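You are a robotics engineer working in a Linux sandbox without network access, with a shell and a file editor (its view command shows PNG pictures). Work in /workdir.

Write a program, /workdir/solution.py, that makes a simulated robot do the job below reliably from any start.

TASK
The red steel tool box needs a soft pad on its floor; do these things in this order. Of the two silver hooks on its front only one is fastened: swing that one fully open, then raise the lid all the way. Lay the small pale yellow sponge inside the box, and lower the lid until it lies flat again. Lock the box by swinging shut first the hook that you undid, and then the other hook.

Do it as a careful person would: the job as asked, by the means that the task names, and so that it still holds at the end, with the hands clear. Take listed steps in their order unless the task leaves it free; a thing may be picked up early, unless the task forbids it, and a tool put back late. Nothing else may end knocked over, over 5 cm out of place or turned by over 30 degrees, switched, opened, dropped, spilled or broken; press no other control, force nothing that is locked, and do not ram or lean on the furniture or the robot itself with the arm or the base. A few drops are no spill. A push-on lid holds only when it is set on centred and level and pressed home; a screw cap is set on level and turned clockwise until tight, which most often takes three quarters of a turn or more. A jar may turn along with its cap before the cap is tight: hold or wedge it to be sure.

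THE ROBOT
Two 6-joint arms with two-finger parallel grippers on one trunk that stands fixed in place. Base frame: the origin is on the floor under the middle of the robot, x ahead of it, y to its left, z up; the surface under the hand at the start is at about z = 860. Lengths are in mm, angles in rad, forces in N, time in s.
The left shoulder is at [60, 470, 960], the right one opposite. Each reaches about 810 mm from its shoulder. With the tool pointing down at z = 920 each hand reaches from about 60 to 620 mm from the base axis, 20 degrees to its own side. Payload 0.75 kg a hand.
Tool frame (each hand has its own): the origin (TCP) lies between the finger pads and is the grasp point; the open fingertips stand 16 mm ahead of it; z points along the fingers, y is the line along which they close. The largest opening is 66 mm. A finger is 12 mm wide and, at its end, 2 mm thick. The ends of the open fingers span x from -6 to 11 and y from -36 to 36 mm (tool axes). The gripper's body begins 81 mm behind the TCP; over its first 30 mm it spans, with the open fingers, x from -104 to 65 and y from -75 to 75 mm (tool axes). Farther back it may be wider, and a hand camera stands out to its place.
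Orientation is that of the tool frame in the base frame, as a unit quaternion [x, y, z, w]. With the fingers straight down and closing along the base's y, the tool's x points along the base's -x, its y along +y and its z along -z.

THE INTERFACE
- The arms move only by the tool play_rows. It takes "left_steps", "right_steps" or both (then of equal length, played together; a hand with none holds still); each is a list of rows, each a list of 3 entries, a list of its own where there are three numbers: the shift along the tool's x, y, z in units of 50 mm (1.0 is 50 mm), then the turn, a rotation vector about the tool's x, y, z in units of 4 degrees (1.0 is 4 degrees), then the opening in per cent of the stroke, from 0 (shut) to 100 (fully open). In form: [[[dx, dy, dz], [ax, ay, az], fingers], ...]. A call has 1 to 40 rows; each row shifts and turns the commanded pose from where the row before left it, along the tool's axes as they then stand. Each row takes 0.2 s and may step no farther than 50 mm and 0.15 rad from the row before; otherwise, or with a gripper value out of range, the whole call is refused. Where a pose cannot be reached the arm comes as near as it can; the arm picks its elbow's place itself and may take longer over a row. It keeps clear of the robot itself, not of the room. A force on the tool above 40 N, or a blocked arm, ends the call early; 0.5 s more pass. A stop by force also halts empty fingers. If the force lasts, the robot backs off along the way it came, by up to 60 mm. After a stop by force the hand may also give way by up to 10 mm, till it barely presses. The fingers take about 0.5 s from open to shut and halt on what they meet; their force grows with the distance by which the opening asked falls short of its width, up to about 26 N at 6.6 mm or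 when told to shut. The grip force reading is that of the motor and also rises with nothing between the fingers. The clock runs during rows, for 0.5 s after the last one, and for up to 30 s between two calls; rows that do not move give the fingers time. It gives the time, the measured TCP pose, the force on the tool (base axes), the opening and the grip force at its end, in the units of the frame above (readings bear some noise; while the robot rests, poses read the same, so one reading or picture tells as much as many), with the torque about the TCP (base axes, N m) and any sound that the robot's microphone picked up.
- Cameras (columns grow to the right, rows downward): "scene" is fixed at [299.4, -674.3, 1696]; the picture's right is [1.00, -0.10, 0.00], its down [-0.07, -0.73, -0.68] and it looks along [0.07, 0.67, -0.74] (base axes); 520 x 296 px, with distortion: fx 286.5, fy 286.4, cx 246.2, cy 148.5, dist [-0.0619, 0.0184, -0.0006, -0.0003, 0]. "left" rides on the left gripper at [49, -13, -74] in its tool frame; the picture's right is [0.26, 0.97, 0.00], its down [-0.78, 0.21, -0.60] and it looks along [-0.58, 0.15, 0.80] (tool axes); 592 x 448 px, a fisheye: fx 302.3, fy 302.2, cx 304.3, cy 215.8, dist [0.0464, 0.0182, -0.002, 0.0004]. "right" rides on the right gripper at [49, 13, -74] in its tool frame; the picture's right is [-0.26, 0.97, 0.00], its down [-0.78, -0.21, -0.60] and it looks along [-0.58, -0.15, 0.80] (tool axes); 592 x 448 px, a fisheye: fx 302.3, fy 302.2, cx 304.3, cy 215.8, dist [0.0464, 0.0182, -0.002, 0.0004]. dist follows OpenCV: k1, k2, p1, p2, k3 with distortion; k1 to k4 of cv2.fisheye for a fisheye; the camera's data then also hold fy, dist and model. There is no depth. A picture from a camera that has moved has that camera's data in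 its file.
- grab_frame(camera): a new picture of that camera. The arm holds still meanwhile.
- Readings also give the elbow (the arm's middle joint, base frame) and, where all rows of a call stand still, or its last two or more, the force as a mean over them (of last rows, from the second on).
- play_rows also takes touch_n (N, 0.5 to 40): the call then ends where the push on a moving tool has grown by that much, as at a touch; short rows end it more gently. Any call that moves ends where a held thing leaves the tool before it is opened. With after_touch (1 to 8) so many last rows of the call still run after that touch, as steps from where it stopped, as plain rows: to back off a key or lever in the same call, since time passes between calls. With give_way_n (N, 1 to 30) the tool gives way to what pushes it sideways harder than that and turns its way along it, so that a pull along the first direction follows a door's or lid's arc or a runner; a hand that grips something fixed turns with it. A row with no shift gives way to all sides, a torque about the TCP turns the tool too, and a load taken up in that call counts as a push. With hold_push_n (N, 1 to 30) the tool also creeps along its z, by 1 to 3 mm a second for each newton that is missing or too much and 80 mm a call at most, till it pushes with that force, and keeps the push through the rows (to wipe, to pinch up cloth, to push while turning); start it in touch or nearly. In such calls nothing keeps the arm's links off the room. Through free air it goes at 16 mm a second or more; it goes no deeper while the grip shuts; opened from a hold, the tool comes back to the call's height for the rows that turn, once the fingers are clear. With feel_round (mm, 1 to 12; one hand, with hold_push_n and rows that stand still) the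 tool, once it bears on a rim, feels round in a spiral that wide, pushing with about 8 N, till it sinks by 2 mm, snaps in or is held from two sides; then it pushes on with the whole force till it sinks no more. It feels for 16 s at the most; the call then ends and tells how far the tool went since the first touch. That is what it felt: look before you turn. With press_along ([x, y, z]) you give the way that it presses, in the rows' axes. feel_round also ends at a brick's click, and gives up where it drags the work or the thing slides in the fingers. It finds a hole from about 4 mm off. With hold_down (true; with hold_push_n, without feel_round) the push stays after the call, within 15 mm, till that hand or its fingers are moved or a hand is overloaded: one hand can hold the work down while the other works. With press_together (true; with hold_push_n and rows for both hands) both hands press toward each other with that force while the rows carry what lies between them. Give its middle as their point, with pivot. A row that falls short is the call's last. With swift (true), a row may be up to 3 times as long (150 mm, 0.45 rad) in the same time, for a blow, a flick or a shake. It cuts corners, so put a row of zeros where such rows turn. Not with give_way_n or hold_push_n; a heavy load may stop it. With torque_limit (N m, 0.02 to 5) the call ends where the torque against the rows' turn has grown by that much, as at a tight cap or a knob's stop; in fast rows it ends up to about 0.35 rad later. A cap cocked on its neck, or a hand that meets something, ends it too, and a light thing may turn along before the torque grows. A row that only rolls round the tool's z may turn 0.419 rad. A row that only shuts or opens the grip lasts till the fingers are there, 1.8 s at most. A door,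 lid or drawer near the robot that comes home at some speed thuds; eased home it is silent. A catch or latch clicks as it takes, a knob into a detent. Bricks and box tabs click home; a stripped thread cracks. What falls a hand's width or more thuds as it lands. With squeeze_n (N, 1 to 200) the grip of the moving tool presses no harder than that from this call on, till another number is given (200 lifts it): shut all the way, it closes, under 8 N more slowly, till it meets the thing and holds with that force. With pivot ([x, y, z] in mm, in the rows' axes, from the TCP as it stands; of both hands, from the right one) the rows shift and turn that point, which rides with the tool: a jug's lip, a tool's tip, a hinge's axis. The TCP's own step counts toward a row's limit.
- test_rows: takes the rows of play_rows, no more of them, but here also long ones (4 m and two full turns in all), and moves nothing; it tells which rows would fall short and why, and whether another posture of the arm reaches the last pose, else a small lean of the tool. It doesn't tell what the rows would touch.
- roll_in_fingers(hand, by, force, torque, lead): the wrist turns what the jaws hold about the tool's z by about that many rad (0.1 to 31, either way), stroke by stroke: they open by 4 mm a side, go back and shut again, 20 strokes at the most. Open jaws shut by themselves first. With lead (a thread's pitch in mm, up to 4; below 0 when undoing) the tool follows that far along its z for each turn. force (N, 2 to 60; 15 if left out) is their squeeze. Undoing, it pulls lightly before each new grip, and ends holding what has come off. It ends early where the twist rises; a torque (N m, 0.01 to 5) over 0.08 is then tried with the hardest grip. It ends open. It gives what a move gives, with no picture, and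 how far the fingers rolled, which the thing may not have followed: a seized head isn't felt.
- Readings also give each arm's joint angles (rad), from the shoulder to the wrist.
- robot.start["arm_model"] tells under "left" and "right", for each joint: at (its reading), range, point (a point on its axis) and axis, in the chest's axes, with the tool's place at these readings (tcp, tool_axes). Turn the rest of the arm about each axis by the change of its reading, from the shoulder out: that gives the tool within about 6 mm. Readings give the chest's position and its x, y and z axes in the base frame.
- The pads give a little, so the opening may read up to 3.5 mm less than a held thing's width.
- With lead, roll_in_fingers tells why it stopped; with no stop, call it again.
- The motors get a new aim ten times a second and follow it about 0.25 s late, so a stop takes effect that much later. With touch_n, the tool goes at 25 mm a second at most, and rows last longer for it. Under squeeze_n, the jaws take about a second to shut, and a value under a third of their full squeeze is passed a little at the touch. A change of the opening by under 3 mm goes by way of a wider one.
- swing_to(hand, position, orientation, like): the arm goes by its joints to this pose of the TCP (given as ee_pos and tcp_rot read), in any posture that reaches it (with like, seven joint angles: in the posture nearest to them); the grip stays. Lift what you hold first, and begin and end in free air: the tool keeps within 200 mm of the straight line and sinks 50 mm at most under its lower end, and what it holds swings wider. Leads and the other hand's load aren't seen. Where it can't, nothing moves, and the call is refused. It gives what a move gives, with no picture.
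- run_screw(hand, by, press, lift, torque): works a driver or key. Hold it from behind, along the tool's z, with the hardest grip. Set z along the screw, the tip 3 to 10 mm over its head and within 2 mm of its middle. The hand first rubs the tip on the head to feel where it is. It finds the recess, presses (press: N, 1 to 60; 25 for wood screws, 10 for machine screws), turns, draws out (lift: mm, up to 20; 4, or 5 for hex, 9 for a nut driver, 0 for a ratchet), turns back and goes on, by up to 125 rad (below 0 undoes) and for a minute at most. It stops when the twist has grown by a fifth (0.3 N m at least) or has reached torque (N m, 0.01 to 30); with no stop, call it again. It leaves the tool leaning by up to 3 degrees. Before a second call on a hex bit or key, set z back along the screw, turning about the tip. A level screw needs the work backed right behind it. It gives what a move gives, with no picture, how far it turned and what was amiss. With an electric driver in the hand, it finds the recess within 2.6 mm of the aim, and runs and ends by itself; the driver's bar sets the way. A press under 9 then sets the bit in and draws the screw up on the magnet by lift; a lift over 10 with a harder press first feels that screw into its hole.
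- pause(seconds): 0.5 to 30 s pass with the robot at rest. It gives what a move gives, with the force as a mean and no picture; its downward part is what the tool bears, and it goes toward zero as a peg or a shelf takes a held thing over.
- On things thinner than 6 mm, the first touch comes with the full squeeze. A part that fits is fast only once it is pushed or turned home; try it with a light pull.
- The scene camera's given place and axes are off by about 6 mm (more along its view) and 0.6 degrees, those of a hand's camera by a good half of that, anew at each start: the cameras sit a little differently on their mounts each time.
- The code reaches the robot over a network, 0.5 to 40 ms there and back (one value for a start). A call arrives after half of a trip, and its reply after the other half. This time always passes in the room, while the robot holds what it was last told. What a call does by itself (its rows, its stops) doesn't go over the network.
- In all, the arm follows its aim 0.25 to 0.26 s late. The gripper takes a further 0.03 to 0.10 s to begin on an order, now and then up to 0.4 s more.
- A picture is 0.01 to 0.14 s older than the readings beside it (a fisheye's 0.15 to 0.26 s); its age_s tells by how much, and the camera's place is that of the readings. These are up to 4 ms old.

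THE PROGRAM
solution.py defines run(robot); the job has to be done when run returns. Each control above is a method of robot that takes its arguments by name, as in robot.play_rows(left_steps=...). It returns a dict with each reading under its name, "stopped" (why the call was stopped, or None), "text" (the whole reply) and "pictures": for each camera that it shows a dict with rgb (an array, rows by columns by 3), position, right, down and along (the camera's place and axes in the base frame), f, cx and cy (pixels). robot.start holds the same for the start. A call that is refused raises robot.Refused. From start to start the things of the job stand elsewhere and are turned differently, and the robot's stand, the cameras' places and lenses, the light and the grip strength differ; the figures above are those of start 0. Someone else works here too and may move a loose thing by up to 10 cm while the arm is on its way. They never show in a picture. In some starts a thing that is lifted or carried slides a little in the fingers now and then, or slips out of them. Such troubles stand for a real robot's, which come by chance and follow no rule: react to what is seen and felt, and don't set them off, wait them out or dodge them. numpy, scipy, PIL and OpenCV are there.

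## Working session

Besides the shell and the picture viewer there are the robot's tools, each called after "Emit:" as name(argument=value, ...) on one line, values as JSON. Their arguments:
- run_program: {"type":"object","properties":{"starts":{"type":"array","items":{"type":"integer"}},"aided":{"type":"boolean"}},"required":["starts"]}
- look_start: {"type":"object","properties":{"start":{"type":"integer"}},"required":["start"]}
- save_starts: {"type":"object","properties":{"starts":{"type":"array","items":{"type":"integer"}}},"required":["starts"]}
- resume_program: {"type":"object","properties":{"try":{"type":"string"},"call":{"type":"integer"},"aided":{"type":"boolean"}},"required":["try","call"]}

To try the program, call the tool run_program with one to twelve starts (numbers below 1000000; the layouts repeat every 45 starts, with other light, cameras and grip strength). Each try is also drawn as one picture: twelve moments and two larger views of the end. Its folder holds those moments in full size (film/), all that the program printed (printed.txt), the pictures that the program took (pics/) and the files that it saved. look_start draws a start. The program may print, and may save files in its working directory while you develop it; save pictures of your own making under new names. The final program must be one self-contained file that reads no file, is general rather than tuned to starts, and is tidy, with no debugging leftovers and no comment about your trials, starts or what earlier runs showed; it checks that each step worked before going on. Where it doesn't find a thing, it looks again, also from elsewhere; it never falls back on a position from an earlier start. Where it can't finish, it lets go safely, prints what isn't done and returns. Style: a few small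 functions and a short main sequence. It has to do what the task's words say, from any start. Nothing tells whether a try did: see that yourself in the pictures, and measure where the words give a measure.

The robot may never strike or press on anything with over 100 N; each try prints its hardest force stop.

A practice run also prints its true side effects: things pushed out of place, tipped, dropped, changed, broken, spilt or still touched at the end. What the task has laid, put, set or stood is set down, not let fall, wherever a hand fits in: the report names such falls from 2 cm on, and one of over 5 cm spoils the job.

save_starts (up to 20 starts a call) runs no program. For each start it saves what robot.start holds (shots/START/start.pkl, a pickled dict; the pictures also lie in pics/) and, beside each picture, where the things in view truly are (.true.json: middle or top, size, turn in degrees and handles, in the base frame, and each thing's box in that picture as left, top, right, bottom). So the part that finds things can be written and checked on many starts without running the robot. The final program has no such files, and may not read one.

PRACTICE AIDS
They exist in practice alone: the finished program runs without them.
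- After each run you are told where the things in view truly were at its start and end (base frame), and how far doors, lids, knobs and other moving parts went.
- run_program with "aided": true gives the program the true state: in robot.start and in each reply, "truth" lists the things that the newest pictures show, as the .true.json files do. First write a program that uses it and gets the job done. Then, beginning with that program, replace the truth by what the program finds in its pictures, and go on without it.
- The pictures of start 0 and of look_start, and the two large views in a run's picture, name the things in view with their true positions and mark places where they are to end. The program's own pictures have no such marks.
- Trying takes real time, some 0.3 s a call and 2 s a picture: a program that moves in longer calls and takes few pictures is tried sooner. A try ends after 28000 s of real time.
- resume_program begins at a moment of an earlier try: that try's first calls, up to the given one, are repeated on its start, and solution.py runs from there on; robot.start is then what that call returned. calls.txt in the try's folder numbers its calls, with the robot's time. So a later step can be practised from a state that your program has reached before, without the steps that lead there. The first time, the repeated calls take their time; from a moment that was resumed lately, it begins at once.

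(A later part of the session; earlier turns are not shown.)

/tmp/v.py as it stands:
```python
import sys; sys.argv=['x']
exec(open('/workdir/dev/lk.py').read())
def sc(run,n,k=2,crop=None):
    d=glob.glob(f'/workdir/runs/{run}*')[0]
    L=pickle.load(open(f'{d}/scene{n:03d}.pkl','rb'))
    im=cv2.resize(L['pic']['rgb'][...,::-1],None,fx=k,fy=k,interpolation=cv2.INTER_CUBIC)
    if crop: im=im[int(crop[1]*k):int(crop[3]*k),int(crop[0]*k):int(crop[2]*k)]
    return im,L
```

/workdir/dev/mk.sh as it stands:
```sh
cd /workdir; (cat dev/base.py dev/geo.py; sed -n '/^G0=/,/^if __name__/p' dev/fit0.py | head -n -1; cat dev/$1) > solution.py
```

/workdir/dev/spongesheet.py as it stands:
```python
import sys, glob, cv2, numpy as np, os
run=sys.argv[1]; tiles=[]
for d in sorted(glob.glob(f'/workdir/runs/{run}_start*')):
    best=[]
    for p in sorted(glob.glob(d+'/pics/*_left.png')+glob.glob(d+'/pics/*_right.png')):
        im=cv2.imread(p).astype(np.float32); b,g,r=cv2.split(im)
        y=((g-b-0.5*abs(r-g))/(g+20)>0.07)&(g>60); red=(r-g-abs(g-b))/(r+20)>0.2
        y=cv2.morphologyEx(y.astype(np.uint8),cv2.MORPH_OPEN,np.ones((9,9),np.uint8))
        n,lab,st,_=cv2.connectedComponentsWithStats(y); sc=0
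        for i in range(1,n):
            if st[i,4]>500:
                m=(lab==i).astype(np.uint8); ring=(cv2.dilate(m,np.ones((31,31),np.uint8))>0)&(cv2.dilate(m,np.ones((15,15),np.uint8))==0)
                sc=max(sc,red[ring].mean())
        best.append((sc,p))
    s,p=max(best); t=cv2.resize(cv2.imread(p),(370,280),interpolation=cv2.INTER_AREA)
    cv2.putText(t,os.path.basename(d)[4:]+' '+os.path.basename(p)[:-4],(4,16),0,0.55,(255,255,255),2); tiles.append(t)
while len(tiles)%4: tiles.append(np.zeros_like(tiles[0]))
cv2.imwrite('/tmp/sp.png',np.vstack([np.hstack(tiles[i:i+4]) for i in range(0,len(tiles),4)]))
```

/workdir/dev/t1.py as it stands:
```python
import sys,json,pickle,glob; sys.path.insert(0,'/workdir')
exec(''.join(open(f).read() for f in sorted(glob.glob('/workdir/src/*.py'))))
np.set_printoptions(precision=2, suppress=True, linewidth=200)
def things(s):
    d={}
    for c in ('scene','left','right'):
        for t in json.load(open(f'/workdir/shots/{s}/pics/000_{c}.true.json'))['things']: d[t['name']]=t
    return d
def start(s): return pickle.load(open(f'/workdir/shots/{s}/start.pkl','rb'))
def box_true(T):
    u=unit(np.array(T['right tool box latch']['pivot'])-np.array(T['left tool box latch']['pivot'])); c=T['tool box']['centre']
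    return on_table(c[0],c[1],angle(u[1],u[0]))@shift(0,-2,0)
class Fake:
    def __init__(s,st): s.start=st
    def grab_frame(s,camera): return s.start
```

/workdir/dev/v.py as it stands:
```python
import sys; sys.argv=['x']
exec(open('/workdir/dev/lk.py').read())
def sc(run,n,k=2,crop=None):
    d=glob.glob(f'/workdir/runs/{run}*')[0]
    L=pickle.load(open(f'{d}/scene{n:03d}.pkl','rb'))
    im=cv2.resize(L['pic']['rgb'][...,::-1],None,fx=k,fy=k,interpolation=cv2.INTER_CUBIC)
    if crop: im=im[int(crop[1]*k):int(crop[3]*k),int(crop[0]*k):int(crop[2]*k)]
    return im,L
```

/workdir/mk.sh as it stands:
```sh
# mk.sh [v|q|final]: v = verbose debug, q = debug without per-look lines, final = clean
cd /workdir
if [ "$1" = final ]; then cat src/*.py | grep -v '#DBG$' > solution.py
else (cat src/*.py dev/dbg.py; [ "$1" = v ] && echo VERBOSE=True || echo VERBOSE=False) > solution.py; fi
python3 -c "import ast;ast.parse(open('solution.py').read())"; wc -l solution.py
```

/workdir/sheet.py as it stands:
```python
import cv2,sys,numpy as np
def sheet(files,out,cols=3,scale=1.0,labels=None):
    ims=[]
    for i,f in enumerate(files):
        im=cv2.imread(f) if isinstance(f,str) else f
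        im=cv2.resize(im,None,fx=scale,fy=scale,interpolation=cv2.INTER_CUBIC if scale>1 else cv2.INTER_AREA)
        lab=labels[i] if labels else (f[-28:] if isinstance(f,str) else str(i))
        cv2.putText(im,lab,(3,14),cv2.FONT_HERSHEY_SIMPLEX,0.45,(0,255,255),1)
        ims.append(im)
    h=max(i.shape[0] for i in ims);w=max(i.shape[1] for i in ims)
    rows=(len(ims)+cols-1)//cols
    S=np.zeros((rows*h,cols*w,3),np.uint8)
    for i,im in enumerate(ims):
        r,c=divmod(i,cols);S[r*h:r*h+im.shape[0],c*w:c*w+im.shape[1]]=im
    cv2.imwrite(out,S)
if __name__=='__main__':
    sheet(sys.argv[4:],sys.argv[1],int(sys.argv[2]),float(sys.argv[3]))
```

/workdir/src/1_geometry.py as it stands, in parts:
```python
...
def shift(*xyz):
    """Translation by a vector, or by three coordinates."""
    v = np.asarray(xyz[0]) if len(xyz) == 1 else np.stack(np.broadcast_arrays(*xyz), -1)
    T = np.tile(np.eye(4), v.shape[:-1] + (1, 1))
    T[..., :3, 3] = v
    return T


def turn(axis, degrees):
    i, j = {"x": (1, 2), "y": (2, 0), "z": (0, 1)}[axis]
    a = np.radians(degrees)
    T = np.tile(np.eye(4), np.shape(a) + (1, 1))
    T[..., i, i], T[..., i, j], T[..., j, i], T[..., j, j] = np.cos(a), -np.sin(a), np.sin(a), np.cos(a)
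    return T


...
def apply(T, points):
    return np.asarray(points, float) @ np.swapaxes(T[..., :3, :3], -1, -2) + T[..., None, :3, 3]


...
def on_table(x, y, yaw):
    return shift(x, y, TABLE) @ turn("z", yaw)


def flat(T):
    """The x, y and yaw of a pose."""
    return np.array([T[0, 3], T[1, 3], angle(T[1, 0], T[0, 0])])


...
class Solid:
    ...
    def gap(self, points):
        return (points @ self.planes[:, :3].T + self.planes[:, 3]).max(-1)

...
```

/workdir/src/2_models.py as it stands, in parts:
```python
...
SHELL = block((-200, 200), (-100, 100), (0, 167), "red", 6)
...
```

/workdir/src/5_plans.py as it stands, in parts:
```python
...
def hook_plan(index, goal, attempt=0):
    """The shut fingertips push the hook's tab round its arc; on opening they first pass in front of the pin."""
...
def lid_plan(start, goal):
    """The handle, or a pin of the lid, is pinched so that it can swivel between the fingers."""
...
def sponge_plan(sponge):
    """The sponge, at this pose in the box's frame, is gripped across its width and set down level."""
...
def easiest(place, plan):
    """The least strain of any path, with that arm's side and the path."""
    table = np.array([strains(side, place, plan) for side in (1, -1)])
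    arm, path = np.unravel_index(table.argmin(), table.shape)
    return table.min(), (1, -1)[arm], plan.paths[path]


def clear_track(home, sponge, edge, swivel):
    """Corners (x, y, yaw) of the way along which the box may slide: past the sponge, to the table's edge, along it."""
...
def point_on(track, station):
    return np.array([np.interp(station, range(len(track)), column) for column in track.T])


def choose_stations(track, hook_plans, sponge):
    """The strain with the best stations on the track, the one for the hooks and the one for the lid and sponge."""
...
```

View /tmp/sp.png

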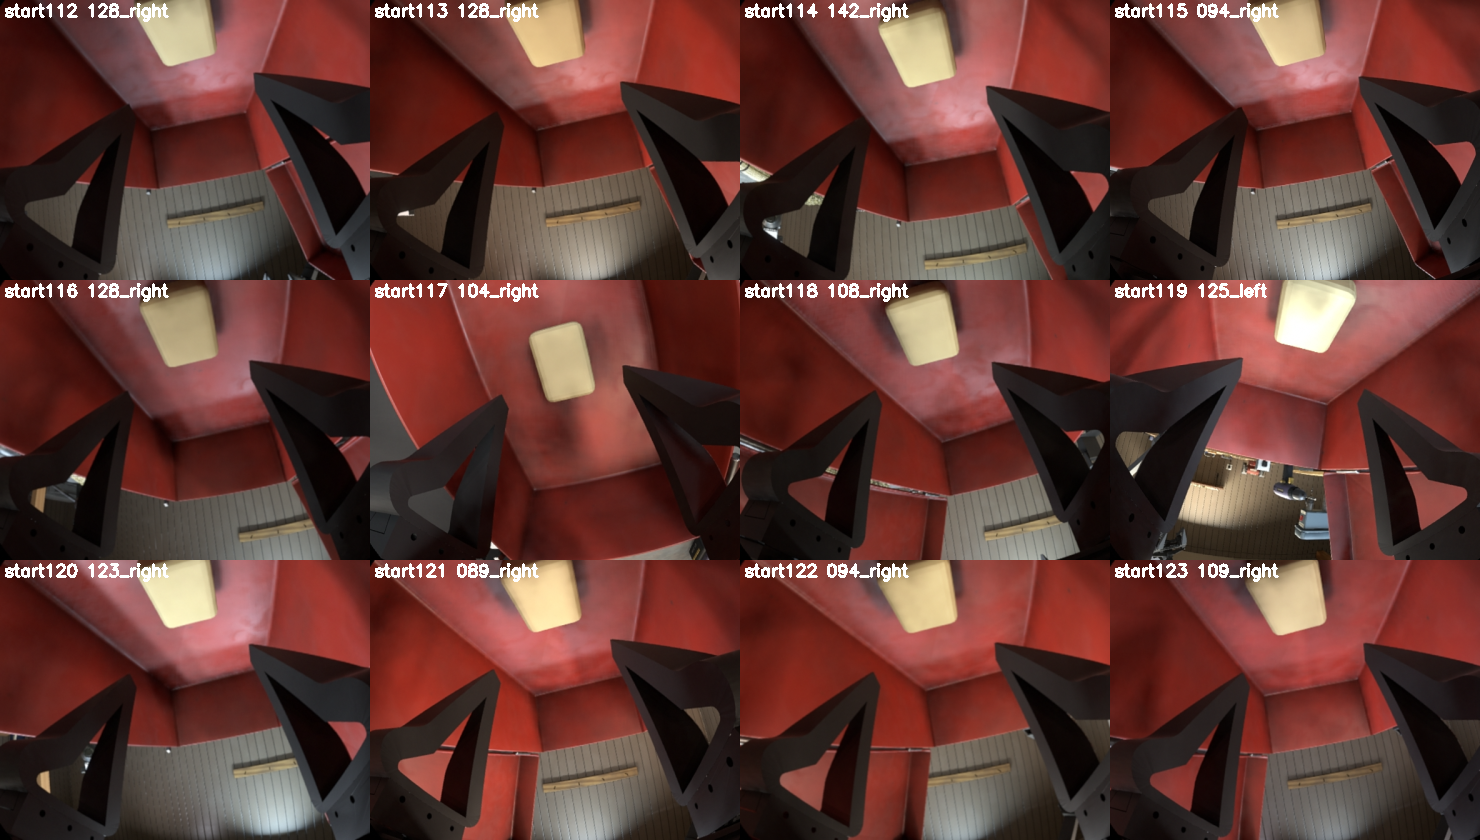

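```bash
cd /workdir && ls dev && cat dev/dbg.py && grep -n '#DBG' src/*.py | cut -c1-220
```

```text
ag.py
base.py
basin.py
bench.py
bench2.py
bshow.py
cal.py
dbg.py
dims.py
dims2.py
dq.py
e1.py
e2.py
e3.py
e4.py
e5.py
e_pad.py
faults.py
fingerfit.py
fit0.py
fo.py
fr.py
geo.py
hov.py
lk.py
mk.sh
pl.py
s1.py
sm.py
spongesheet.py
sub.py
t1.py
v.py
vis0.py
x1.py


import pickle, time
import builtins
def print(*a):
    with open('log.txt', 'a') as f: builtins.print(*[round(float(x), 2) if isinstance(x, float) else x for x in a], file=f)
np.set_printoptions(suppress=True, linewidth=200, legacy='1.25')
LOOKS = []
def dbg_start(job):
    robot = job.robot
    class Spy:
        start = robot.start; Refused = robot.Refused
        def __getattr__(s, k):
            def call(**kw):
                r = getattr(robot, k)(**kw); Spy.last = r
                if k == 'play_rows':
                    h = 'left' if 'left_steps' in kw else 'right'
                    CALLS.append((r['clock'], h, len(kw[h + '_steps']), r[h + '_ft_force'], r[h + '_gripper_width'], r[h + '_ee_pos']))
                    if r.get('sound') or 'thud' in r['text'] or 'click' in r['text']: print('   sound', r['clock'], r.get('sound') or [l for l in r['text'].split('\n') if 'thud' in l or 'click' in l])
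                    if 'short' in r['text']: print('   SHORT', r['clock'], [l[:200] for l in r['text'].split('\n') if 'short' in l])
                    if r['stopped']: print('   STOP', r['clock'], r['stopped'], r[h + '_ft_force'])
                    if norm(r[h + '_ft_force']) > 28: print('   F', r['clock'], r[h + '_ft_force'])
                return r
            return call
    job.robot = Spy()
    for a in job.arms.values(): a.robot = job.robot
CALLS = []
def dbg_look(job, arm, view, seen, agree):
    r = job.robot.last; tr = {t['name']: t for t in r.get('truth', [])} if hasattr(job.robot, 'last') else {}
    d = inv(job.box.pose) @ seen; tcp = (inv(seen) @ arm.pose)[:3, 3] - (inv(job.box.pose) @ arm.pose)[:3, 3]
    n = len(LOOKS)
    LOOKS.append(dict(name=arm.name, camera=view.camera, fingers=[(FINGER.index(s), T) for s, T in view.fingers], prior=job.box.pose, seen=seen, lid=job.box.lid, hooks=list(job.box.hooks), mount=arm.mount, pose=arm.pose, pic=view.picture, truth=tr, agree=agree))
    with open(f'look{n:03d}.pkl', 'wb') as f: pickle.dump(LOOKS[-1], f)
    if VERBOSE: print(f'  look{n}', arm.name[0], f'{agree.sum()}/{len(agree)}', tcp.round(1), spin_of(d).round(1), *[f"{k.split()[0] if 'latch' in k else 'lid'}={t['now']}" for k, t in tr.items() if 'tool box' in k and 'now' in t])

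FOLLOWS = []
def dbg_follow(arm, start, want):
    FOLLOWS.append(dict(side=arm.side, start=start, want=want, heading=arm.heading.copy(), aim=joints_for(arm.side, arm.aim)[0], got=arm.joints, clock=CALLS[-1][0], rows=CALLS[-1][2], force=CALLS[-1][3], errors=arm.errors))
    with open('follows.pkl', 'wb') as f: pickle.dump(FOLLOWS, f)
SCENES = []
def dbg_scene(job, view, seen, agree):
    tr = {t['name']: t for t in job.robot.last.get('truth', [])}
    SCENES.append(0)
    with open(f'scene{len(SCENES):03d}.pkl', 'wb') as f: pickle.dump(dict(camera=view.camera, fingers=[], prior=job.box.pose, seen=seen, lid=job.box.lid, hooks=list(job.box.hooks), pic=view.picture, truth=tr, agree=agree), f)
    if VERBOSE: print(f'  scene{len(SCENES)} {agree.sum()}/{len(agree)}', flat(inv(job.box.pose) @ seen).round(1), (flat(seen)[:2] - tr['tool box']['centre'][:2]).round(1) if 'tool box' in tr else '')
SW = []
def dbg_lid(job, arm):
    r = job.robot.grab_frame(camera=arm.name)
    print('   held lid', *[t['now'] for t in r.get('truth', []) if t['name'] == 'tool box lid'])
src/3_vision.py:204:    print('sponge', max([m[1] for m in matches[1:]], default=0), [(flat(m[0]).round(), round(m[0][2,3]-TABLE)) for m in matches[1:] if m[1] == max(k[1] for k in matches[1:])]) #DBG
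src/3_vision.py:267:    print('edge',[(int(x),round(float(v),2)) for x,v in zip(xs[2:-2],strengths) if v>0.1][::2]) #DBG
src/4_arm.py:128:        start = self.joints #DBG
src/4_arm.py:135:        dbg_follow(self, start, joints) #DBG
src/6_job.py:21:        dbg_scene(self, view, seen, agree) #DBG
src/6_job.py:30:        dbg_look(self, arm, view, seen, agree) #DBG
src/6_job.py:55:        print('survey', round(fill, 2), lid, flat(seen).round(1), agree.mean().round(2)) #DBG
src/6_job.py:62:        if first: print('front', front_evidence(hand_views, box), front_evidence(hand_views, turned)) #DBG
src/6_job.py:86:        print('hook', index, self.box.hooks[index]) #DBG
src/6_job.py:111:        print('plan', side, round(strain, 2), joints_for(side, self.box.pose @ motion @ path)[1].max().round(), path[1, :3, 2].round(2), path[-2, :3, 2].round(2)) #DBG
src/6_job.py:130:            print('   off', ((inv(self.box.pose) @ arm.pose)[:3, 3] - target[:3, 3]).round(1)) #DBG
src/6_job.py:143:        print('pinch', width, ((inv(self.box.pose) @ arm.pose)[:3, 3] - path[1, :3, 3]).round(1)) #DBG
src/6_job.py:153:            print('carried', arm.width, (arm.pose - poses[-1])[:3, 3].round(1)) #DBG
src/6_job.py:170:            SW.append(round((inv(self.box.pose) @ arm.pose - target)[1, 3], 1)) #DBG
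src/6_job.py:171:        print('sweep', *SW); SW.clear() #DBG
src/6_job.py:177:                print('stuck', arm.width) #DBG
src/6_job.py:194:            before = self.box.pose #DBG
src/6_job.py:200:            print('slid', np.round([x, y, yaw]), 'offset', round(offset), 'got', flat(inv(before) @ self.box.pose).round(1)) #DBG
src/6_job.py:215:        print('track', edge, self.track.round().tolist(), round(strain, 2), self.stations) #DBG
src/6_job.py:242:            print('pushed', ((inv(self.box.pose) @ arm.pose)[:3, 3] - path[-2, :3, 3]).round(1)) #DBG
src/6_job.py:277:            print('hover', np.round([x, y, yaw, self.sponge[2, 3] - TABLE])) #DBG
src/6_job.py:295:        print('width', width) #DBG
src/6_job.py:302:        print('laid', area) #DBG
src/6_job.py:326:                print('==', name) #DBG
src/6_job.py:337:    dbg_start(job) #DBG
```

```bash
cd /workdir; cat dev/pl.py; cat dev/sm.py; nproc; cat shots/29/pics/000_scene.true.json | head -40
```

```text
import sys; sys.argv0=list(sys.argv)
exec(open('/workdir/dev/v.py').read())
from multiprocessing import Pool
def work(s):
    T=things(s); box=box_true(T); sp=T['waxing sponge']; sponge=on_table(*sp['centre'][:2],100)
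    edge=sp['centre'][0]-145-12; options=[]
    hp=[hook_plan(i,g) for i in (0,1) for g in (0,60)]
    for sw in (0,12,24):
        tr=clear_track(flat(box),sponge,edge,sw); options.append((*choose_stations(tr,hp,sponge),sw))
        if options[-1][0]<.8: break
    o=min(options); return f'{s}:{o[0]:.2f}({o[1]:g},{o[2]:g},{o[3]})'
if __name__=='__main__':
    print(things(0)['waxing sponge'])
    with Pool(2) as p: print(*p.map(work,[int(a) for a in sys.argv0[1:]] or range(45)))
import sys,glob,re
for d in sorted(glob.glob(f'/workdir/runs/{sys.argv[1]}*')):
    print('##',d.split('/')[-1]); step=''; out=[]
    L=open(d+'/log.txt').read().split('\n')
    for l in L:
        w=l.split()
        if not w: continue
        nums=[float(x) for x in re.findall(r'-?\d+\.?\d*',l)]
        if w[0]=='==': step=''.join(x[:5] for x in w[1:] if x!='the')[:14]; continue
        if w[0].startswith('look'):
            a,b=map(int,w[2].split('/'))
            if a/max(b,1)>0.65 and a>36: continue
        elif w[0].startswith('scene'):
            if nums[1]>110 and (max(map(abs,nums[3:5]))<8): continue
        elif w[0]=='mount':
            if nums[-1]>0.75: continue
        elif w[0]=='survey':
            if step.startswith('find'): continue
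        elif w[0]=='front':
            if abs(nums[0]-nums[1])>0.08: continue
        elif w[0]=='sponge':
            if nums[0]>0.74: continue
        elif w[0] in('edge','off','pushed','width'): continue
        elif w[0]=='hook':
            if len(nums)>1 and min(abs(nums[1]),abs(nums[1]-60))<2: continue
        elif w[0]=='hover':
            if max(map(abs,nums))<12: continue
        elif w[0]=='track': l=f'track {nums[-3:]}'
        elif w[0]=='plan':
            if nums[1]<0.7: continue
            l=l[:20]
        elif w[0]=='pinch':
            if max(map(abs,nums[1:]))<4: continue
        elif w[0]=='carried':
            if max(map(abs,nums[1:]))<9: continue
        elif w[0]=='slid':
            if max(abs(nums[0]-nums[4]),abs(nums[1]-nums[5]))<14 and abs(nums[2]-nums[6])<4: continue
        elif w[0]=='sweep':
            if max(map(abs,nums))<3.5: continue
        elif w[0]=='laid':
            if nums[0]>2000: continue
        elif w[0]=='held':
            if not nums or min(abs(nums[0]),abs(nums[0]-105))<1 or nums[0]>80: continue
        elif w[0]=='F':
            if sum(x*x for x in nums[1:])**.5<33: continue
        print('  ',step,l.strip()[:150])
2
{"time_s": 0.0, "things": [{"name": "left tool box latch", "centre": [399.0, 236.0, 974.0], "handles": [[389.0, 231.0, 998.0]], "moves": "turns", "axis": [0.99, 0.11, 0.0], "pivot": [400.0, 241.0, 945.0], "now": 0.0, "shut_open": [0.0, 60.0], "box": [254, 123, 260, 144]}, {"name": "tool box lid", "centre": [519.0, 134.0, 1017.0], "handles": [[519.0, 134.0, 1060.0]], "moves": "turns", "axis": [-0.11, 0.99, 0.0], "pivot": [620.0, 145.0, 980.0], "now": -0.0, "shut_open": [0.0, 105.0], "box": [253, 110, 333, 198]}, {"name": "waxing sponge", "centre": [400.0, -120.0, 874.0], "corners": [[428.0, -148.0, 877.0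], [416.0, -84.0, 877.0], [372.0, -92.0, 877.0], [384.0, -156.0, 877.0]], "top_z": 888.0, "box": [229, 220, 248, 243]}, {"name": "tool box", "centre": [521.0, 134.0, 922.0], "size": [400.0, 209.0, 124.0], "yaw": -84.0, "tilt": 0, "foot_top_z": [860.0, 984.0], "box": [256, 183, 331, 228]}, {"name": "right tool box latch", "centre": [429.0, -25.0, 955.0], "handles": [[421.0, -49.0, 963.0]], "moves": "turns", "axis": [0.99, 0.11, 0.0], "pivot": [427.0, 3.0, 945.0], "now": 60.0, "shut_open": [0.0, 60.0], "box": [248, 181, 257, 195]}, {"name": "drill direction switch", "centre": [559.0, -379.0, 1024.0], "moves": "slides", "axis": [-0.99, 0.14, 0.0], "now": 5.0, "shut_open": [-5.0, 5.0]}, {"name": "cordless drill", "centre": [564.0, -379.0, 998.0], "size": [151.0, 64.0, 179.0], "yaw": 82.0, "tilt": 180, "foot_top_z": [908.0, 1087.0], "box": [273, 244, 317, 309]}, {"name": "drill trigger", "centre": [567.0, -357.0, 1015.0], "moves": "slides", "axis": [-0.14, -0.99, 0.0], "now": -0.0, "shut_open": [0.0, 8.0]}, {"name": "drill chuck", "centre": [578.0, -281.0, 1058.0], "moves": "turns", "axis": [0.14, 0.99, 0.0], "pivot": [574.0, -304.0, 1058.0], "now": 0.0, "shut_open": [0.0, 360.0], "box": [296, 210, 317, 251]}, {"name": "drill battery", "centre": [564.0, -374.0, 884.0], "size": [108.0, 72.0, 48.0], "yaw": 82.0, "tilt": 180, "foot_top_z": [860.0, 908.0]}, {"name": "ball-peen hammer", "centre": [582.0, -648.0, 873.0], "size": [305.0, 88.0, 29.0], "yaw": 86.0, "tilt": 1, "foot_top_z": [857.0, 889.0]}]}
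```

```bash
cd /workdir && cat dev/lk.py | head -40 && cat > dev/margin.py <<'EOF'
import sys; sys.argv0=list(sys.argv)
exec(open('/workdir/dev/v.py').read())
from multiprocessing import Pool
def work(s):
    T=things(s); box=box_true(T); sp=T['waxing sponge']; sponge=on_table(*sp['centre'][:2],100)
    edge=sp['centre'][0]-145-12; options=[]
    hp=[hook_plan(i,g) for i in (0,1) for g in (0,60)]
    for sw in (0,12,24):
        tr=clear_track(flat(box),sponge,edge,sw); options.append((*choose_stations(tr,hp,sponge),sw,tr))
        if options[-1][0]<.8: break
    o=min(options,key=lambda o:o[0]); tr=o[4]; rng=np.random.default_rng(s)
    H,L=point_on(tr,o[1]),point_on(tr,o[2])
    e=easiest(on_table(*L),sponge_plan(inv(on_table(*L))@sponge))
    res={k:[] for k in ('hook','lid','sp','moved')}
    for n in range(10):
        d=np.r_[rng.normal(0,9,2),rng.normal(0,2.5)]
        res['hook'].append(max(easiest(on_table(*(H+d)),p)[0] for p in hp))
        P=on_table(*(L+d)); res['lid'].append(easiest(P,lid_plan(0,105))[0])
        S=shift(*rng.normal(0,7,2),0)@sponge@turn('z',rng.normal(0,6))
        res['sp'].append(easiest(P,sponge_plan(inv(P)@S))[0])
        a=n*np.pi/5; S=shift(80*np.cos(a),80*np.sin(a),0)@sponge
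        if SHELL.gap(apply(inv(P),[S[:3,3]+[0,0,14]]))[0]>40: res['moved'].append(easiest(P,sponge_plan(inv(P)@S))[0])
    return f"{s:2d} st({o[1]:g},{o[2]:g},{o[3]}) L{L.round()} arm{e[1]:2d} sp {e[0]:.2f} | "+' '.join(f"{k} max{min(max(v),9):.1f} bad{sum(x>4 for x in v)}/{len(v)}" for k,v in res.items())
if __name__=='__main__':
    with Pool(2) as p:
        for l in p.imap(work,[int(a) for a in sys.argv0[1:]] or range(45)): sys.stdout.write(l+'\n'); sys.stdout.flush()
EOF
time OMP_NUM_THREADS=1 python3 dev/margin.py 29 33
```

```text
exec(open('/workdir/dev/t1.py').read())
from sheet import sheet
def load(run,n):
    d=glob.glob(f'/workdir/runs/{run}*')[0]
    L=pickle.load(open(f'{d}/look{n:03d}.pkl','rb'))
    v=View(L['pic'],L['camera'],[(FINGER[i],T) for i,T in L['fingers']])
    return L,v
def draw(v,box,col,im,k):
    e=inv(v.camera)@box.pose
    for s,T in box.parts():
        p,_=s.outline(inv(e@T)[:3,3],3 if s.colour=='red' else 1.5)
        if len(p):
            for q in v.project(apply(e@T,p)): cv2.circle(im,tuple(((q+.5)*k-.5).round().astype(int).tolist()),0 if k<2 else 1,col,-1)
def show(run,n,k=1,crop=None,prior=True,gain=1):
    L,v=load(run,n)
    im=cv2.resize(np.clip(L['pic']['rgb'][...,::-1]*float(gain),0,255).astype(np.uint8),None,fx=k,fy=k,interpolation=cv2.INTER_CUBIC)
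    if prior: draw(v,Box(L['prior'],L['lid'],L['hooks']),(255,255,0),im,k)
    if prior is not None: draw(v,Box(L['seen'],L['lid'],L['hooks']),(0,255,0),im,k)
    if crop: im=im[int(crop[1]*k):int(crop[3]*k),int(crop[0]*k):int(crop[2]*k)]
    return im
if __name__=='__main__' and len(sys.argv)>2:
    ns=[int(a) for a in sys.argv[2:]]
    sheet([show(sys.argv[1],n) for n in ns],'/tmp/a.png',3 if len(ns)>4 else 2,1,[str(n) for n in ns])
29 st(2,2,0) L[348. 159. -84.] arm-1 sp 1.43 | hook max0.0 bad0/10 lid max0.0 bad0/10 sp max2.5 bad0/10 moved max3.2 bad0/7
33 st(2,2,0) L[298. 120. -89.] arm-1 sp 0.40 | hook max0.0 bad0/10 lid max0.0 bad0/10 sp max0.4 bad0/10 moved max0.5 bad0/8
real	0m57.852s
user	1m21.748s
sys	0m3.114s
```

```bash
cd /workdir && bash mk.sh v && (OMP_NUM_THREADS=1 nohup python3 dev/margin.py > /tmp/margin.txt 2>&1 &)
```

```text
1182 solution.py
```

Emit:
run_program(starts=[119], aided=true)

```text
start 119: the program ran to its end; ended at 540 s after 218 calls; force stops 0; side effects: none; picture: runs/024_start119/film.png
truly, at the start (base frame, mm): left tool box latch middle [399.0, 236.0, 974.0], turned to 0.0 degrees (shut 0.0, open 60.0); tool box lid middle [519.0, 134.0, 1017.0], turned to -0.0 degrees (shut 0.0, open 105.0); waxing sponge middle [400.0, -120.0, 874.0]; tool box middle [521.0, 134.0, 922.0], turned -84.0 degrees; right tool box latch middle [429.0, -25.0, 955.0], turned to 60.0 degrees (shut 0.0, open 60.0); drill direction switch middle [559.0, -379.0, 1024.0], slid to 5.0 (shut -5.0, open 5.0); cordless drill middle [564.0, -379.0, 998.0], turned 82.0 degrees; drill trigger middle [567.0, -357.0, 1015.0], slid to -0.0 (shut 0.0, open 8.0); drill chuck middle [578.0, -281.0, 1058.0], turned to 0.0 degrees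 (shut 0.0, open 360.0); drill battery middle [564.0, -374.0, 884.0], turned 82.0 degrees; wooden vee block middle [565.0, 580.0, 876.0], turned -86.0 degrees; ball-peen hammer middle [582.0, -648.0, 873.0], turned 86.0 degrees; drill battery release latch middle [572.0, -318.0, 886.0], turned to -0.0 degrees (shut 0.0, open 14.0)
truly, at the end (base frame, mm): left tool box latch middle [403.0, 237.0, 974.0], turned to 0.1 degrees (shut 0.0, open 60.0); tool box lid middle [525.0, 139.0, 1017.0], turned to -0.0 degrees (shut 0.0, open 105.0); tool box middle [528.0, 139.0, 922.0], turned -82.0 degrees; right tool box latch middle [438.0, 0.0, 974.0], turned to 0.2 degrees (shut 0.0, open 60.0)
truly, parts that move: left tool box latch turns from 0 (shut) to 60 (open) degrees: 0 at the start, 0 to 60 on the way, 0.1 at the end; tool box lid turns from 0 (shut) to 105 (open) degrees: -0 at the start, -0 to 105 on the way, -0 at the end; right tool box latch turns from 0 (shut) to 60 (open) degrees: 60 at the start, 0.2 to 60 on the way, 0.2 at the end; drill direction switch slides from -5 (shut) to 5 (open) mm: 5 at the start, 5 to 5 on the way, 5 at the end; drill trigger slides from 0 (shut) to 8 (open) mm: -0 at the start, -0 to -0 on the way, -0 at the end; drill chuck turns from 0 (shut) to 360 (open) degrees: 0 at the start, 0 to 0 on the way, 0 at the end; drill battery release latch turns from 0 (shut) to 14 (open) degrees: -0 at the start, -0 to -0 on the way, -0 at the end
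```

```bash
cd /workdir && cp bak/final_023.py solution.py && cut -c1-170 runs/024_start119/log.txt | grep -v '^  look\|^   off' | head -90
```

```text
== find the box and the sponge
survey 0.97 0 [529.1 144.2  96.5] 0.96
front 0.0 0.77
sponge 0.93 [(array([ 414., -105.,  -82.]), -7)]
edge [(368, 0.1), (263, 1.4), (257, 1.61), (251, 0.2), (209, 0.13), (203, 0.14), (185, 0.23), (179, 0.19)]
track 258.84 [[529.0, 144.0, -84.0], [529.0, 179.0, -84.0], [364.0, 179.0, -84.0], [344.0, 310.0, -84.0]] 1.43 [2.625, 2.625]
== open the fastened hook
plan 1 0.08 505.0 [ 0.5   0.43 -0.75] [ 0.5   0.43 -0.75]
  scene1 330/459 [-0.2 -0.5  0.1] [ 7.6 10.3]
pinch 9.7 [ 0.5  0.1 -1.6]
carried 9.7 [-5.1 -5.8 -1.2]
  scene2 346/461 [ 4.3 -6.3 -0.1] [ 7.3 10.2]
slid [-35.   4.  -0.] offset 0 got [-30.3  -1.8  -0.1]
plan 1 0.07 510.0 [ 0.34  0.47 -0.81] [ 0.34  0.47 -0.81]
  scene3 331/461 [-0.  -0.1 -0. ] [ 7.2 10.2]
pinch 9.3 [-0.1  0.1 -1.4]
carried 9.2 [ 1.1  2.9 -2.2]
  scene4 250/336 [-3.2  0.7 -1.3] [ 7.2 10.5]
slid [ -23. -158.    0.] offset 0 got [ -26.  -157.2   -1.2]
plan 1 0.02 497.0 [ 0.34  0.16 -0.93] [ 0.34  0.16 -0.93]
  scene5 241/332 [-0.8 -0.8  0.4] [ 6.3 11.2]
pinch 7.7 [ 1.7 -0.1 -2.4]
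carried 7.3 [-3.2 -2.6 -2.9]
  scene6 209/288 [ 1.2 -2.9 -0.6] [ 6.6 10.5]
slid [-79.  -6.   1.] offset 0 got [-77.3  -7.3  -0.6]
plan 1 0.0 328.0 [-0.21  0.57 -0.79] [-0.21  0.57 -0.79]
  scene7 269/288 [ 0.   0.2 -0.1] [ 6.8 10.4]
hook 0 0.41
plan 1 0.0 328.0 [-0.21  0.57 -0.79] [-0.21  0.57 -0.79]
  scene8 268/288 [ 0. -0.  0.] [ 6.7 10.4]
sweep 0.6 -0.5 -0.1 -0.7 -0.3 0.4 0.6 0.4 0.1 2.1
pushed [-1.3  2.1  5.3]
  scene9 260/288 [0.  0.1 0. ] [ 6.9 10.4]
hook 0 60.08
== raise the lid
plan 1 0.0 480.0 [ 0.    0.71 -0.71] [ 0.    0.77 -0.64]
  scene10 270/288 [-0.  -0.1 -0. ] [ 6.7 10.4]
pinch 11.8 [ 1.1 -0.2  0.8]
carried 11.8 [-1.7  0.7  2. ]
  scene11 314/425 [ 1.2  1.3 -0.2] [7.2 9.3]
== lay the sponge in the box
plan 1 5.34 588.0 [ 0.59  0.03 -0.81] [ 0.43  0.4  -0.81]
Setback, trying to lay the sponge in the box: no arm can reach the work
survey 0.85 105 [349.4 259.  -85.3] 0.88
sponge 0.93 [(array([ 409., -108.,  101.]), 0)]
== lay the sponge in the box
plan 1 1.4 589.0 [ 0.58  0.06 -0.81] [ 0.58  0.06 -0.81]
sponge 0.9366254 [(array([ 407., -103.,  100.]), 2)]
hover [ 5.  1. -0.  2.]
   F 270.4 [-15.8, 25.6, -1.1]
width 35.2
carried 32.9 [-0.4 -0.5  2.5]
laid 2200
== lower the lid
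plan 1 0.0 480.0 [ 0.    0.77 -0.64] [ 0.    0.71 -0.71]
  scene12 316/425 [ 0.2 -0.1  0. ] [6.3 9.8]
pinch 11.7 [-1.8 -1.  -1.5]
carried 11.7 [-1.3 -0.6  4. ]
  scene13 271/289 [0.1 0.1 0.1] [ 5.4 10.6]
== shut the hook that was undone
plan 1 0.0 331.0 [-0.21  0.57 -0.79] [-0.21  0.57 -0.79]
  scene14 267/289 [0. 0. 0.] [ 5.4 10.6]
sweep -1.9 0.0 -1.4 -1.1 0.2 0.2 0.5 0.4 0.6 -0.2
pushed [ 3.6 -0.2  2.7]
  scene15 267/289 [-0.7  1.1 -0.3] [ 5.5 10.4]
hook 0 -0.78
== shut the other hook
plan 1 0.01 493.0 [-0.17  0.77 -0.62] [-0.17  0.77 -0.62]
  scene16 269/289 [-0.   0.1  0. ] [ 5.6 10.4]
sweep 0.4 0.2 -1.1 0.1 0.1 -0.4 -0.6 0.2 1.6 -0.5
pushed [ 5.1 -0.5  3.3]
  scene17 256/289 [-0.1  0.1  0.1] [ 5.6 10.5]
hook 1 0.41
== put the box back
plan 1 0.01 501.0 [ 0.17  0.17 -0.97] [ 0.17  0.17 -0.97]
  scene18 219/250 [ 0.  -0.4  0. ] [ 5.3 10.5]
pinch 9.4 [ 2.6 -0.4  1.3]
carried 9.4 [ 2.2 -1.3  0.7]
  scene19 222/288 [-1.3  3.  -0.2] [ 5.7 10.7]
slid [81.  7.  2.] offset 0 got [79.9 10.  -0.1]
plan 1 0.07 509.0 [ 0.34  0.47 -0.81] [ 0.34  0.47 -0.81]
  scene20 221/288 [ 0.1  0.3 -0.1] [ 6.  10.7]
pinch 9.9 [ 2.6 -0.3 -0.4]
carried 9.9 [-2.3 -8.9 -0.7]
  scene21 293/387 [ 6.8 -2.5  2.1] [ 7.4 11.1]
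slid [ 14. 162.   2.] offset 2 got [ 20.8 159.3   3.9]
plan 1 0.08 505.0 [ 0.5   0.43 -0.75] [ 0.5   0.43 -0.75]
  scene22 312/387 [0.1 0.  0.1] [ 7.5 11. ]
pinch 9.7 [ 4.4 -0.1 -0.5]
   F 522.9 [25.3, -14.5, 4.5]
```

```bash
cd /workdir; for i in $(seq 56); do pgrep -f dev/margin.py >/dev/null || break; sleep 10; done; cat /tmp/margin.txt
```

```text
 0 st(1.75,1.75,0) L[ 341.  -78. -100.] arm-1 sp 0.02 | hook max0.0 bad0/10 lid max0.1 bad0/10 sp max0.0 bad0/10 moved max9.0 bad1/8
 1 st(2.625,2.25,0) L[293.  24.  97.] arm-1 sp 0.08 | hook max0.5 bad0/10 lid max0.0 bad0/10 sp max0.2 bad0/10 moved max0.2 bad0/10
 2 st(2,2,0) L[298. 111. -87.] arm-1 sp 0.24 | hook max0.0 bad0/10 lid max0.0 bad0/10 sp max0.3 bad0/10 moved max1.5 bad0/7
 3 st(2,2,0) L[348.  93. -73.] arm-1 sp 0.53 | hook max0.0 bad0/10 lid max0.1 bad0/10 sp max0.8 bad0/10 moved max1.0 bad0/9
 4 st(2,2,0) L[298. 133. -90.] arm-1 sp 0.34 | hook max0.0 bad0/10 lid max0.0 bad0/10 sp max0.8 bad0/10 moved max4.3 bad1/7
 5 st(2,2,0) L[298. 104. -92.] arm-1 sp 0.18 | hook max0.0 bad0/10 lid max0.0 bad0/10 sp max0.2 bad0/10 moved max2.6 bad0/6
 6 st(2,2,0) L[298. 155. -87.] arm-1 sp 0.71 | hook max0.0 bad0/10 lid max0.0 bad0/10 sp max0.8 bad0/10 moved max1.4 bad0/7
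 7 st(2.625,2.25,0) L[293.  38.  98.] arm-1 sp 0.08 | hook max0.5 bad0/10 lid max0.0 bad0/10 sp max0.2 bad0/10 moved max0.2 bad0/10
 8 st(2,2,0) L[298. 124. -92.] arm-1 sp 0.20 | hook max0.0 bad0/10 lid max0.0 bad0/10 sp max0.6 bad0/10 moved max2.8 bad0/8
 9 st(3,2.125,0) L[396.   4.  94.] arm-1 sp 0.33 | hook max2.5 bad0/10 lid max0.1 bad0/10 sp max1.6 bad0/10 moved max1.0 bad0/10
10 st(3,2,12) L[348.  58.  94.] arm-1 sp 0.16 | hook max0.8 bad0/10 lid max0.0 bad0/10 sp max0.4 bad0/10 moved max0.3 bad0/7
11 st(3,2.125,12) L[346.  26.  93.] arm-1 sp 0.12 | hook max0.8 bad0/10 lid max0.0 bad0/10 sp max0.3 bad0/10 moved max0.2 bad0/10
12 st(2,2,0) L[298. -86. -81.] arm-1 sp 0.01 | hook max0.0 bad0/10 lid max0.0 bad0/10 sp max0.0 bad0/10 moved max0.0 bad0/7
13 st(2,2,0) L[298. 151. -76.] arm-1 sp 0.74 | hook max0.0 bad0/10 lid max0.0 bad0/10 sp max1.3 bad0/10 moved max1.0 bad0/9
14 st(2,2,0) L[298. 117. -81.] arm-1 sp 0.30 | hook max0.0 bad0/10 lid max0.0 bad0/10 sp max0.6 bad0/10 moved max0.6 bad0/8
15 st(2.875,2,0) L[298. 108.  87.] arm-1 sp 0.14 | hook max0.4 bad0/10 lid max0.0 bad0/10 sp max0.3 bad0/10 moved max0.4 bad0/7
16 st(2.625,2.375,0) L[290.  59.  95.] arm-1 sp 0.10 | hook max0.5 bad0/10 lid max0.0 bad0/10 sp max0.3 bad0/10 moved max0.1 bad0/10
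17 st(3,2.25,0) L[343.  53.  98.] arm-1 sp 0.40 | hook max0.6 bad0/10 lid max0.0 bad0/10 sp max1.2 bad0/10 moved max1.3 bad0/10
18 st(2,2,0) L[298.  59. -85.] arm-1 sp 0.10 | hook max0.0 bad0/10 lid max0.0 bad0/10 sp max0.2 bad0/10 moved max0.2 bad0/10
19 st(2.125,2.125,0) L[296.  40. -90.] arm-1 sp 0.09 | hook max0.0 bad0/10 lid max0.1 bad0/10 sp max0.1 bad0/10 moved max0.9 bad0/8
20 st(1.75,1.75,0) L[343. -95. -95.] arm-1 sp 0.02 | hook max0.0 bad0/10 lid max0.0 bad0/10 sp max0.0 bad0/10 moved max0.1 bad0/6
21 st(2,2,0) L[298. 121. -76.] arm-1 sp 0.36 | hook max0.0 bad0/10 lid max0.0 bad0/10 sp max0.5 bad0/10 moved max0.5 bad0/8
22 st(3,2,12) L[348.  16.  96.] arm-1 sp 0.12 | hook max0.7 bad0/10 lid max0.1 bad0/10 sp max1.2 bad0/10 moved max1.1 bad0/10
23 st(2.375,2,0) L[298. 120.  99.] arm-1 sp 0.46 | hook max0.3 bad0/10 lid max0.0 bad0/10 sp max1.4 bad0/10 moved max1.4 bad0/7
24 st(3,2.125,0) L[346.  13.  92.] arm-1 sp 0.09 | hook max1.0 bad0/10 lid max0.1 bad0/10 sp max0.3 bad0/10 moved max0.2 bad0/10
25 st(2,2,0) L[298. 162.  96.] arm-1 sp 0.84 | hook max0.6 bad0/10 lid max0.0 bad0/10 sp max2.2 bad0/10 moved max1.4 bad0/7
26 st(2.875,2.125,0) L[296.  51.  84.] arm-1 sp 0.06 | hook max0.7 bad0/10 lid max0.0 bad0/10 sp max0.1 bad0/10 moved max0.1 bad0/8
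27 st(1.75,1.75,0) L[335. -80. -97.] arm-1 sp 0.02 | hook max0.0 bad0/10 lid max0.0 bad0/10 sp max0.0 bad0/10 moved max7.1 bad1/8
28 st(2,2,0) L[298. 110. -90.] arm-1 sp 0.29 | hook max0.0 bad0/10 lid max0.0 bad0/10 sp max0.3 bad0/10 moved max0.3 bad0/7
29 st(2,2,0) L[348. 159. -84.] arm-1 sp 1.43 | hook max0.0 bad0/10 lid max0.0 bad0/10 sp max2.5 bad0/10 moved max3.2 bad0/7
30 st(2.875,2,0) L[298. 124.  85.] arm-1 sp 0.13 | hook max0.8 bad0/10 lid max0.0 bad0/10 sp max0.5 bad0/10 moved max0.4 bad0/7
31 st(2,2,0) L[348.  68. -79.] arm-1 sp 0.24 | hook max0.0 bad0/10 lid max0.1 bad0/10 sp max0.5 bad0/10 moved max0.3 bad0/7
32 st(2,2,0) L[298. 121. -74.] arm-1 sp 0.39 | hook max0.0 bad0/10 lid max0.0 bad0/10 sp max0.9 bad0/10 moved max0.8 bad0/7
33 st(2,2,0) L[298. 120. -89.] arm-1 sp 0.40 | hook max0.0 bad0/10 lid max0.0 bad0/10 sp max0.4 bad0/10 moved max0.5 bad0/8
34 st(3,2,12) L[398.  16.  94.] arm-1 sp 0.35 | hook max2.4 bad0/10 lid max0.1 bad0/10 sp max2.8 bad0/10 moved max2.8 bad0/8
35 st(2,2,0) L[298.  76. -89.] arm-1 sp 0.14 | hook max0.0 bad0/10 lid max0.0 bad0/10 sp max0.1 bad0/10 moved max0.2 bad0/10
36 st(2.875,2,0) L[298.  62.  83.] arm-1 sp 0.08 | hook max0.5 bad0/10 lid max0.0 bad0/10 sp max0.1 bad0/10 moved max0.1 bad0/7
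37 st(1.5,1.5,0) L[ 382.  116. -102.] arm-1 sp 0.40 | hook max0.0 bad0/10 lid max0.2 bad0/10 sp max0.8 bad0/10 moved max5.1 bad1/7
38 st(2,2,0) L[298. 107. -91.] arm-1 sp 0.23 | hook max0.0 bad0/10 lid max0.0 bad0/10 sp max0.4 bad0/10 moved max4.2 bad1/8
39 st(2.625,2.625,0) L[286. 269. -90.] arm 1 sp 1.12 | hook max0.0 bad0/10 lid max0.1 bad0/10 sp max2.0 bad0/10 moved max9.0 bad6/10
40 st(2.25,2,0) L[298. 153.  90.] arm-1 sp 0.58 | hook max1.0 bad0/10 lid max0.0 bad0/10 sp max0.7 bad0/10 moved max0.8 bad0/7
41 st(2.875,2.125,0) L[346.  30.  89.] arm-1 sp 0.11 | hook max1.0 bad0/10 lid max0.0 bad0/10 sp max0.1 bad0/10 moved max0.1 bad0/10
42 st(2,2,0) L[298. 156. -89.] arm-1 sp 0.67 | hook max0.0 bad0/10 lid max0.0 bad0/10 sp max0.8 bad0/10 moved max0.8 bad0/6
43 st(2.625,2.375,0) L[290.  80. 109.] arm-1 sp 1.05 | hook max0.1 bad0/10 lid max0.1 bad0/10 sp max1.9 bad0/10 moved max1.9 bad0/10
44 st(2,2,0) L[298. 100. -90.] arm-1 sp 0.20 | hook max0.0 bad0/10 lid max0.0 bad0/10 sp max0.3 bad0/10 moved max0.5 bad0/6
```

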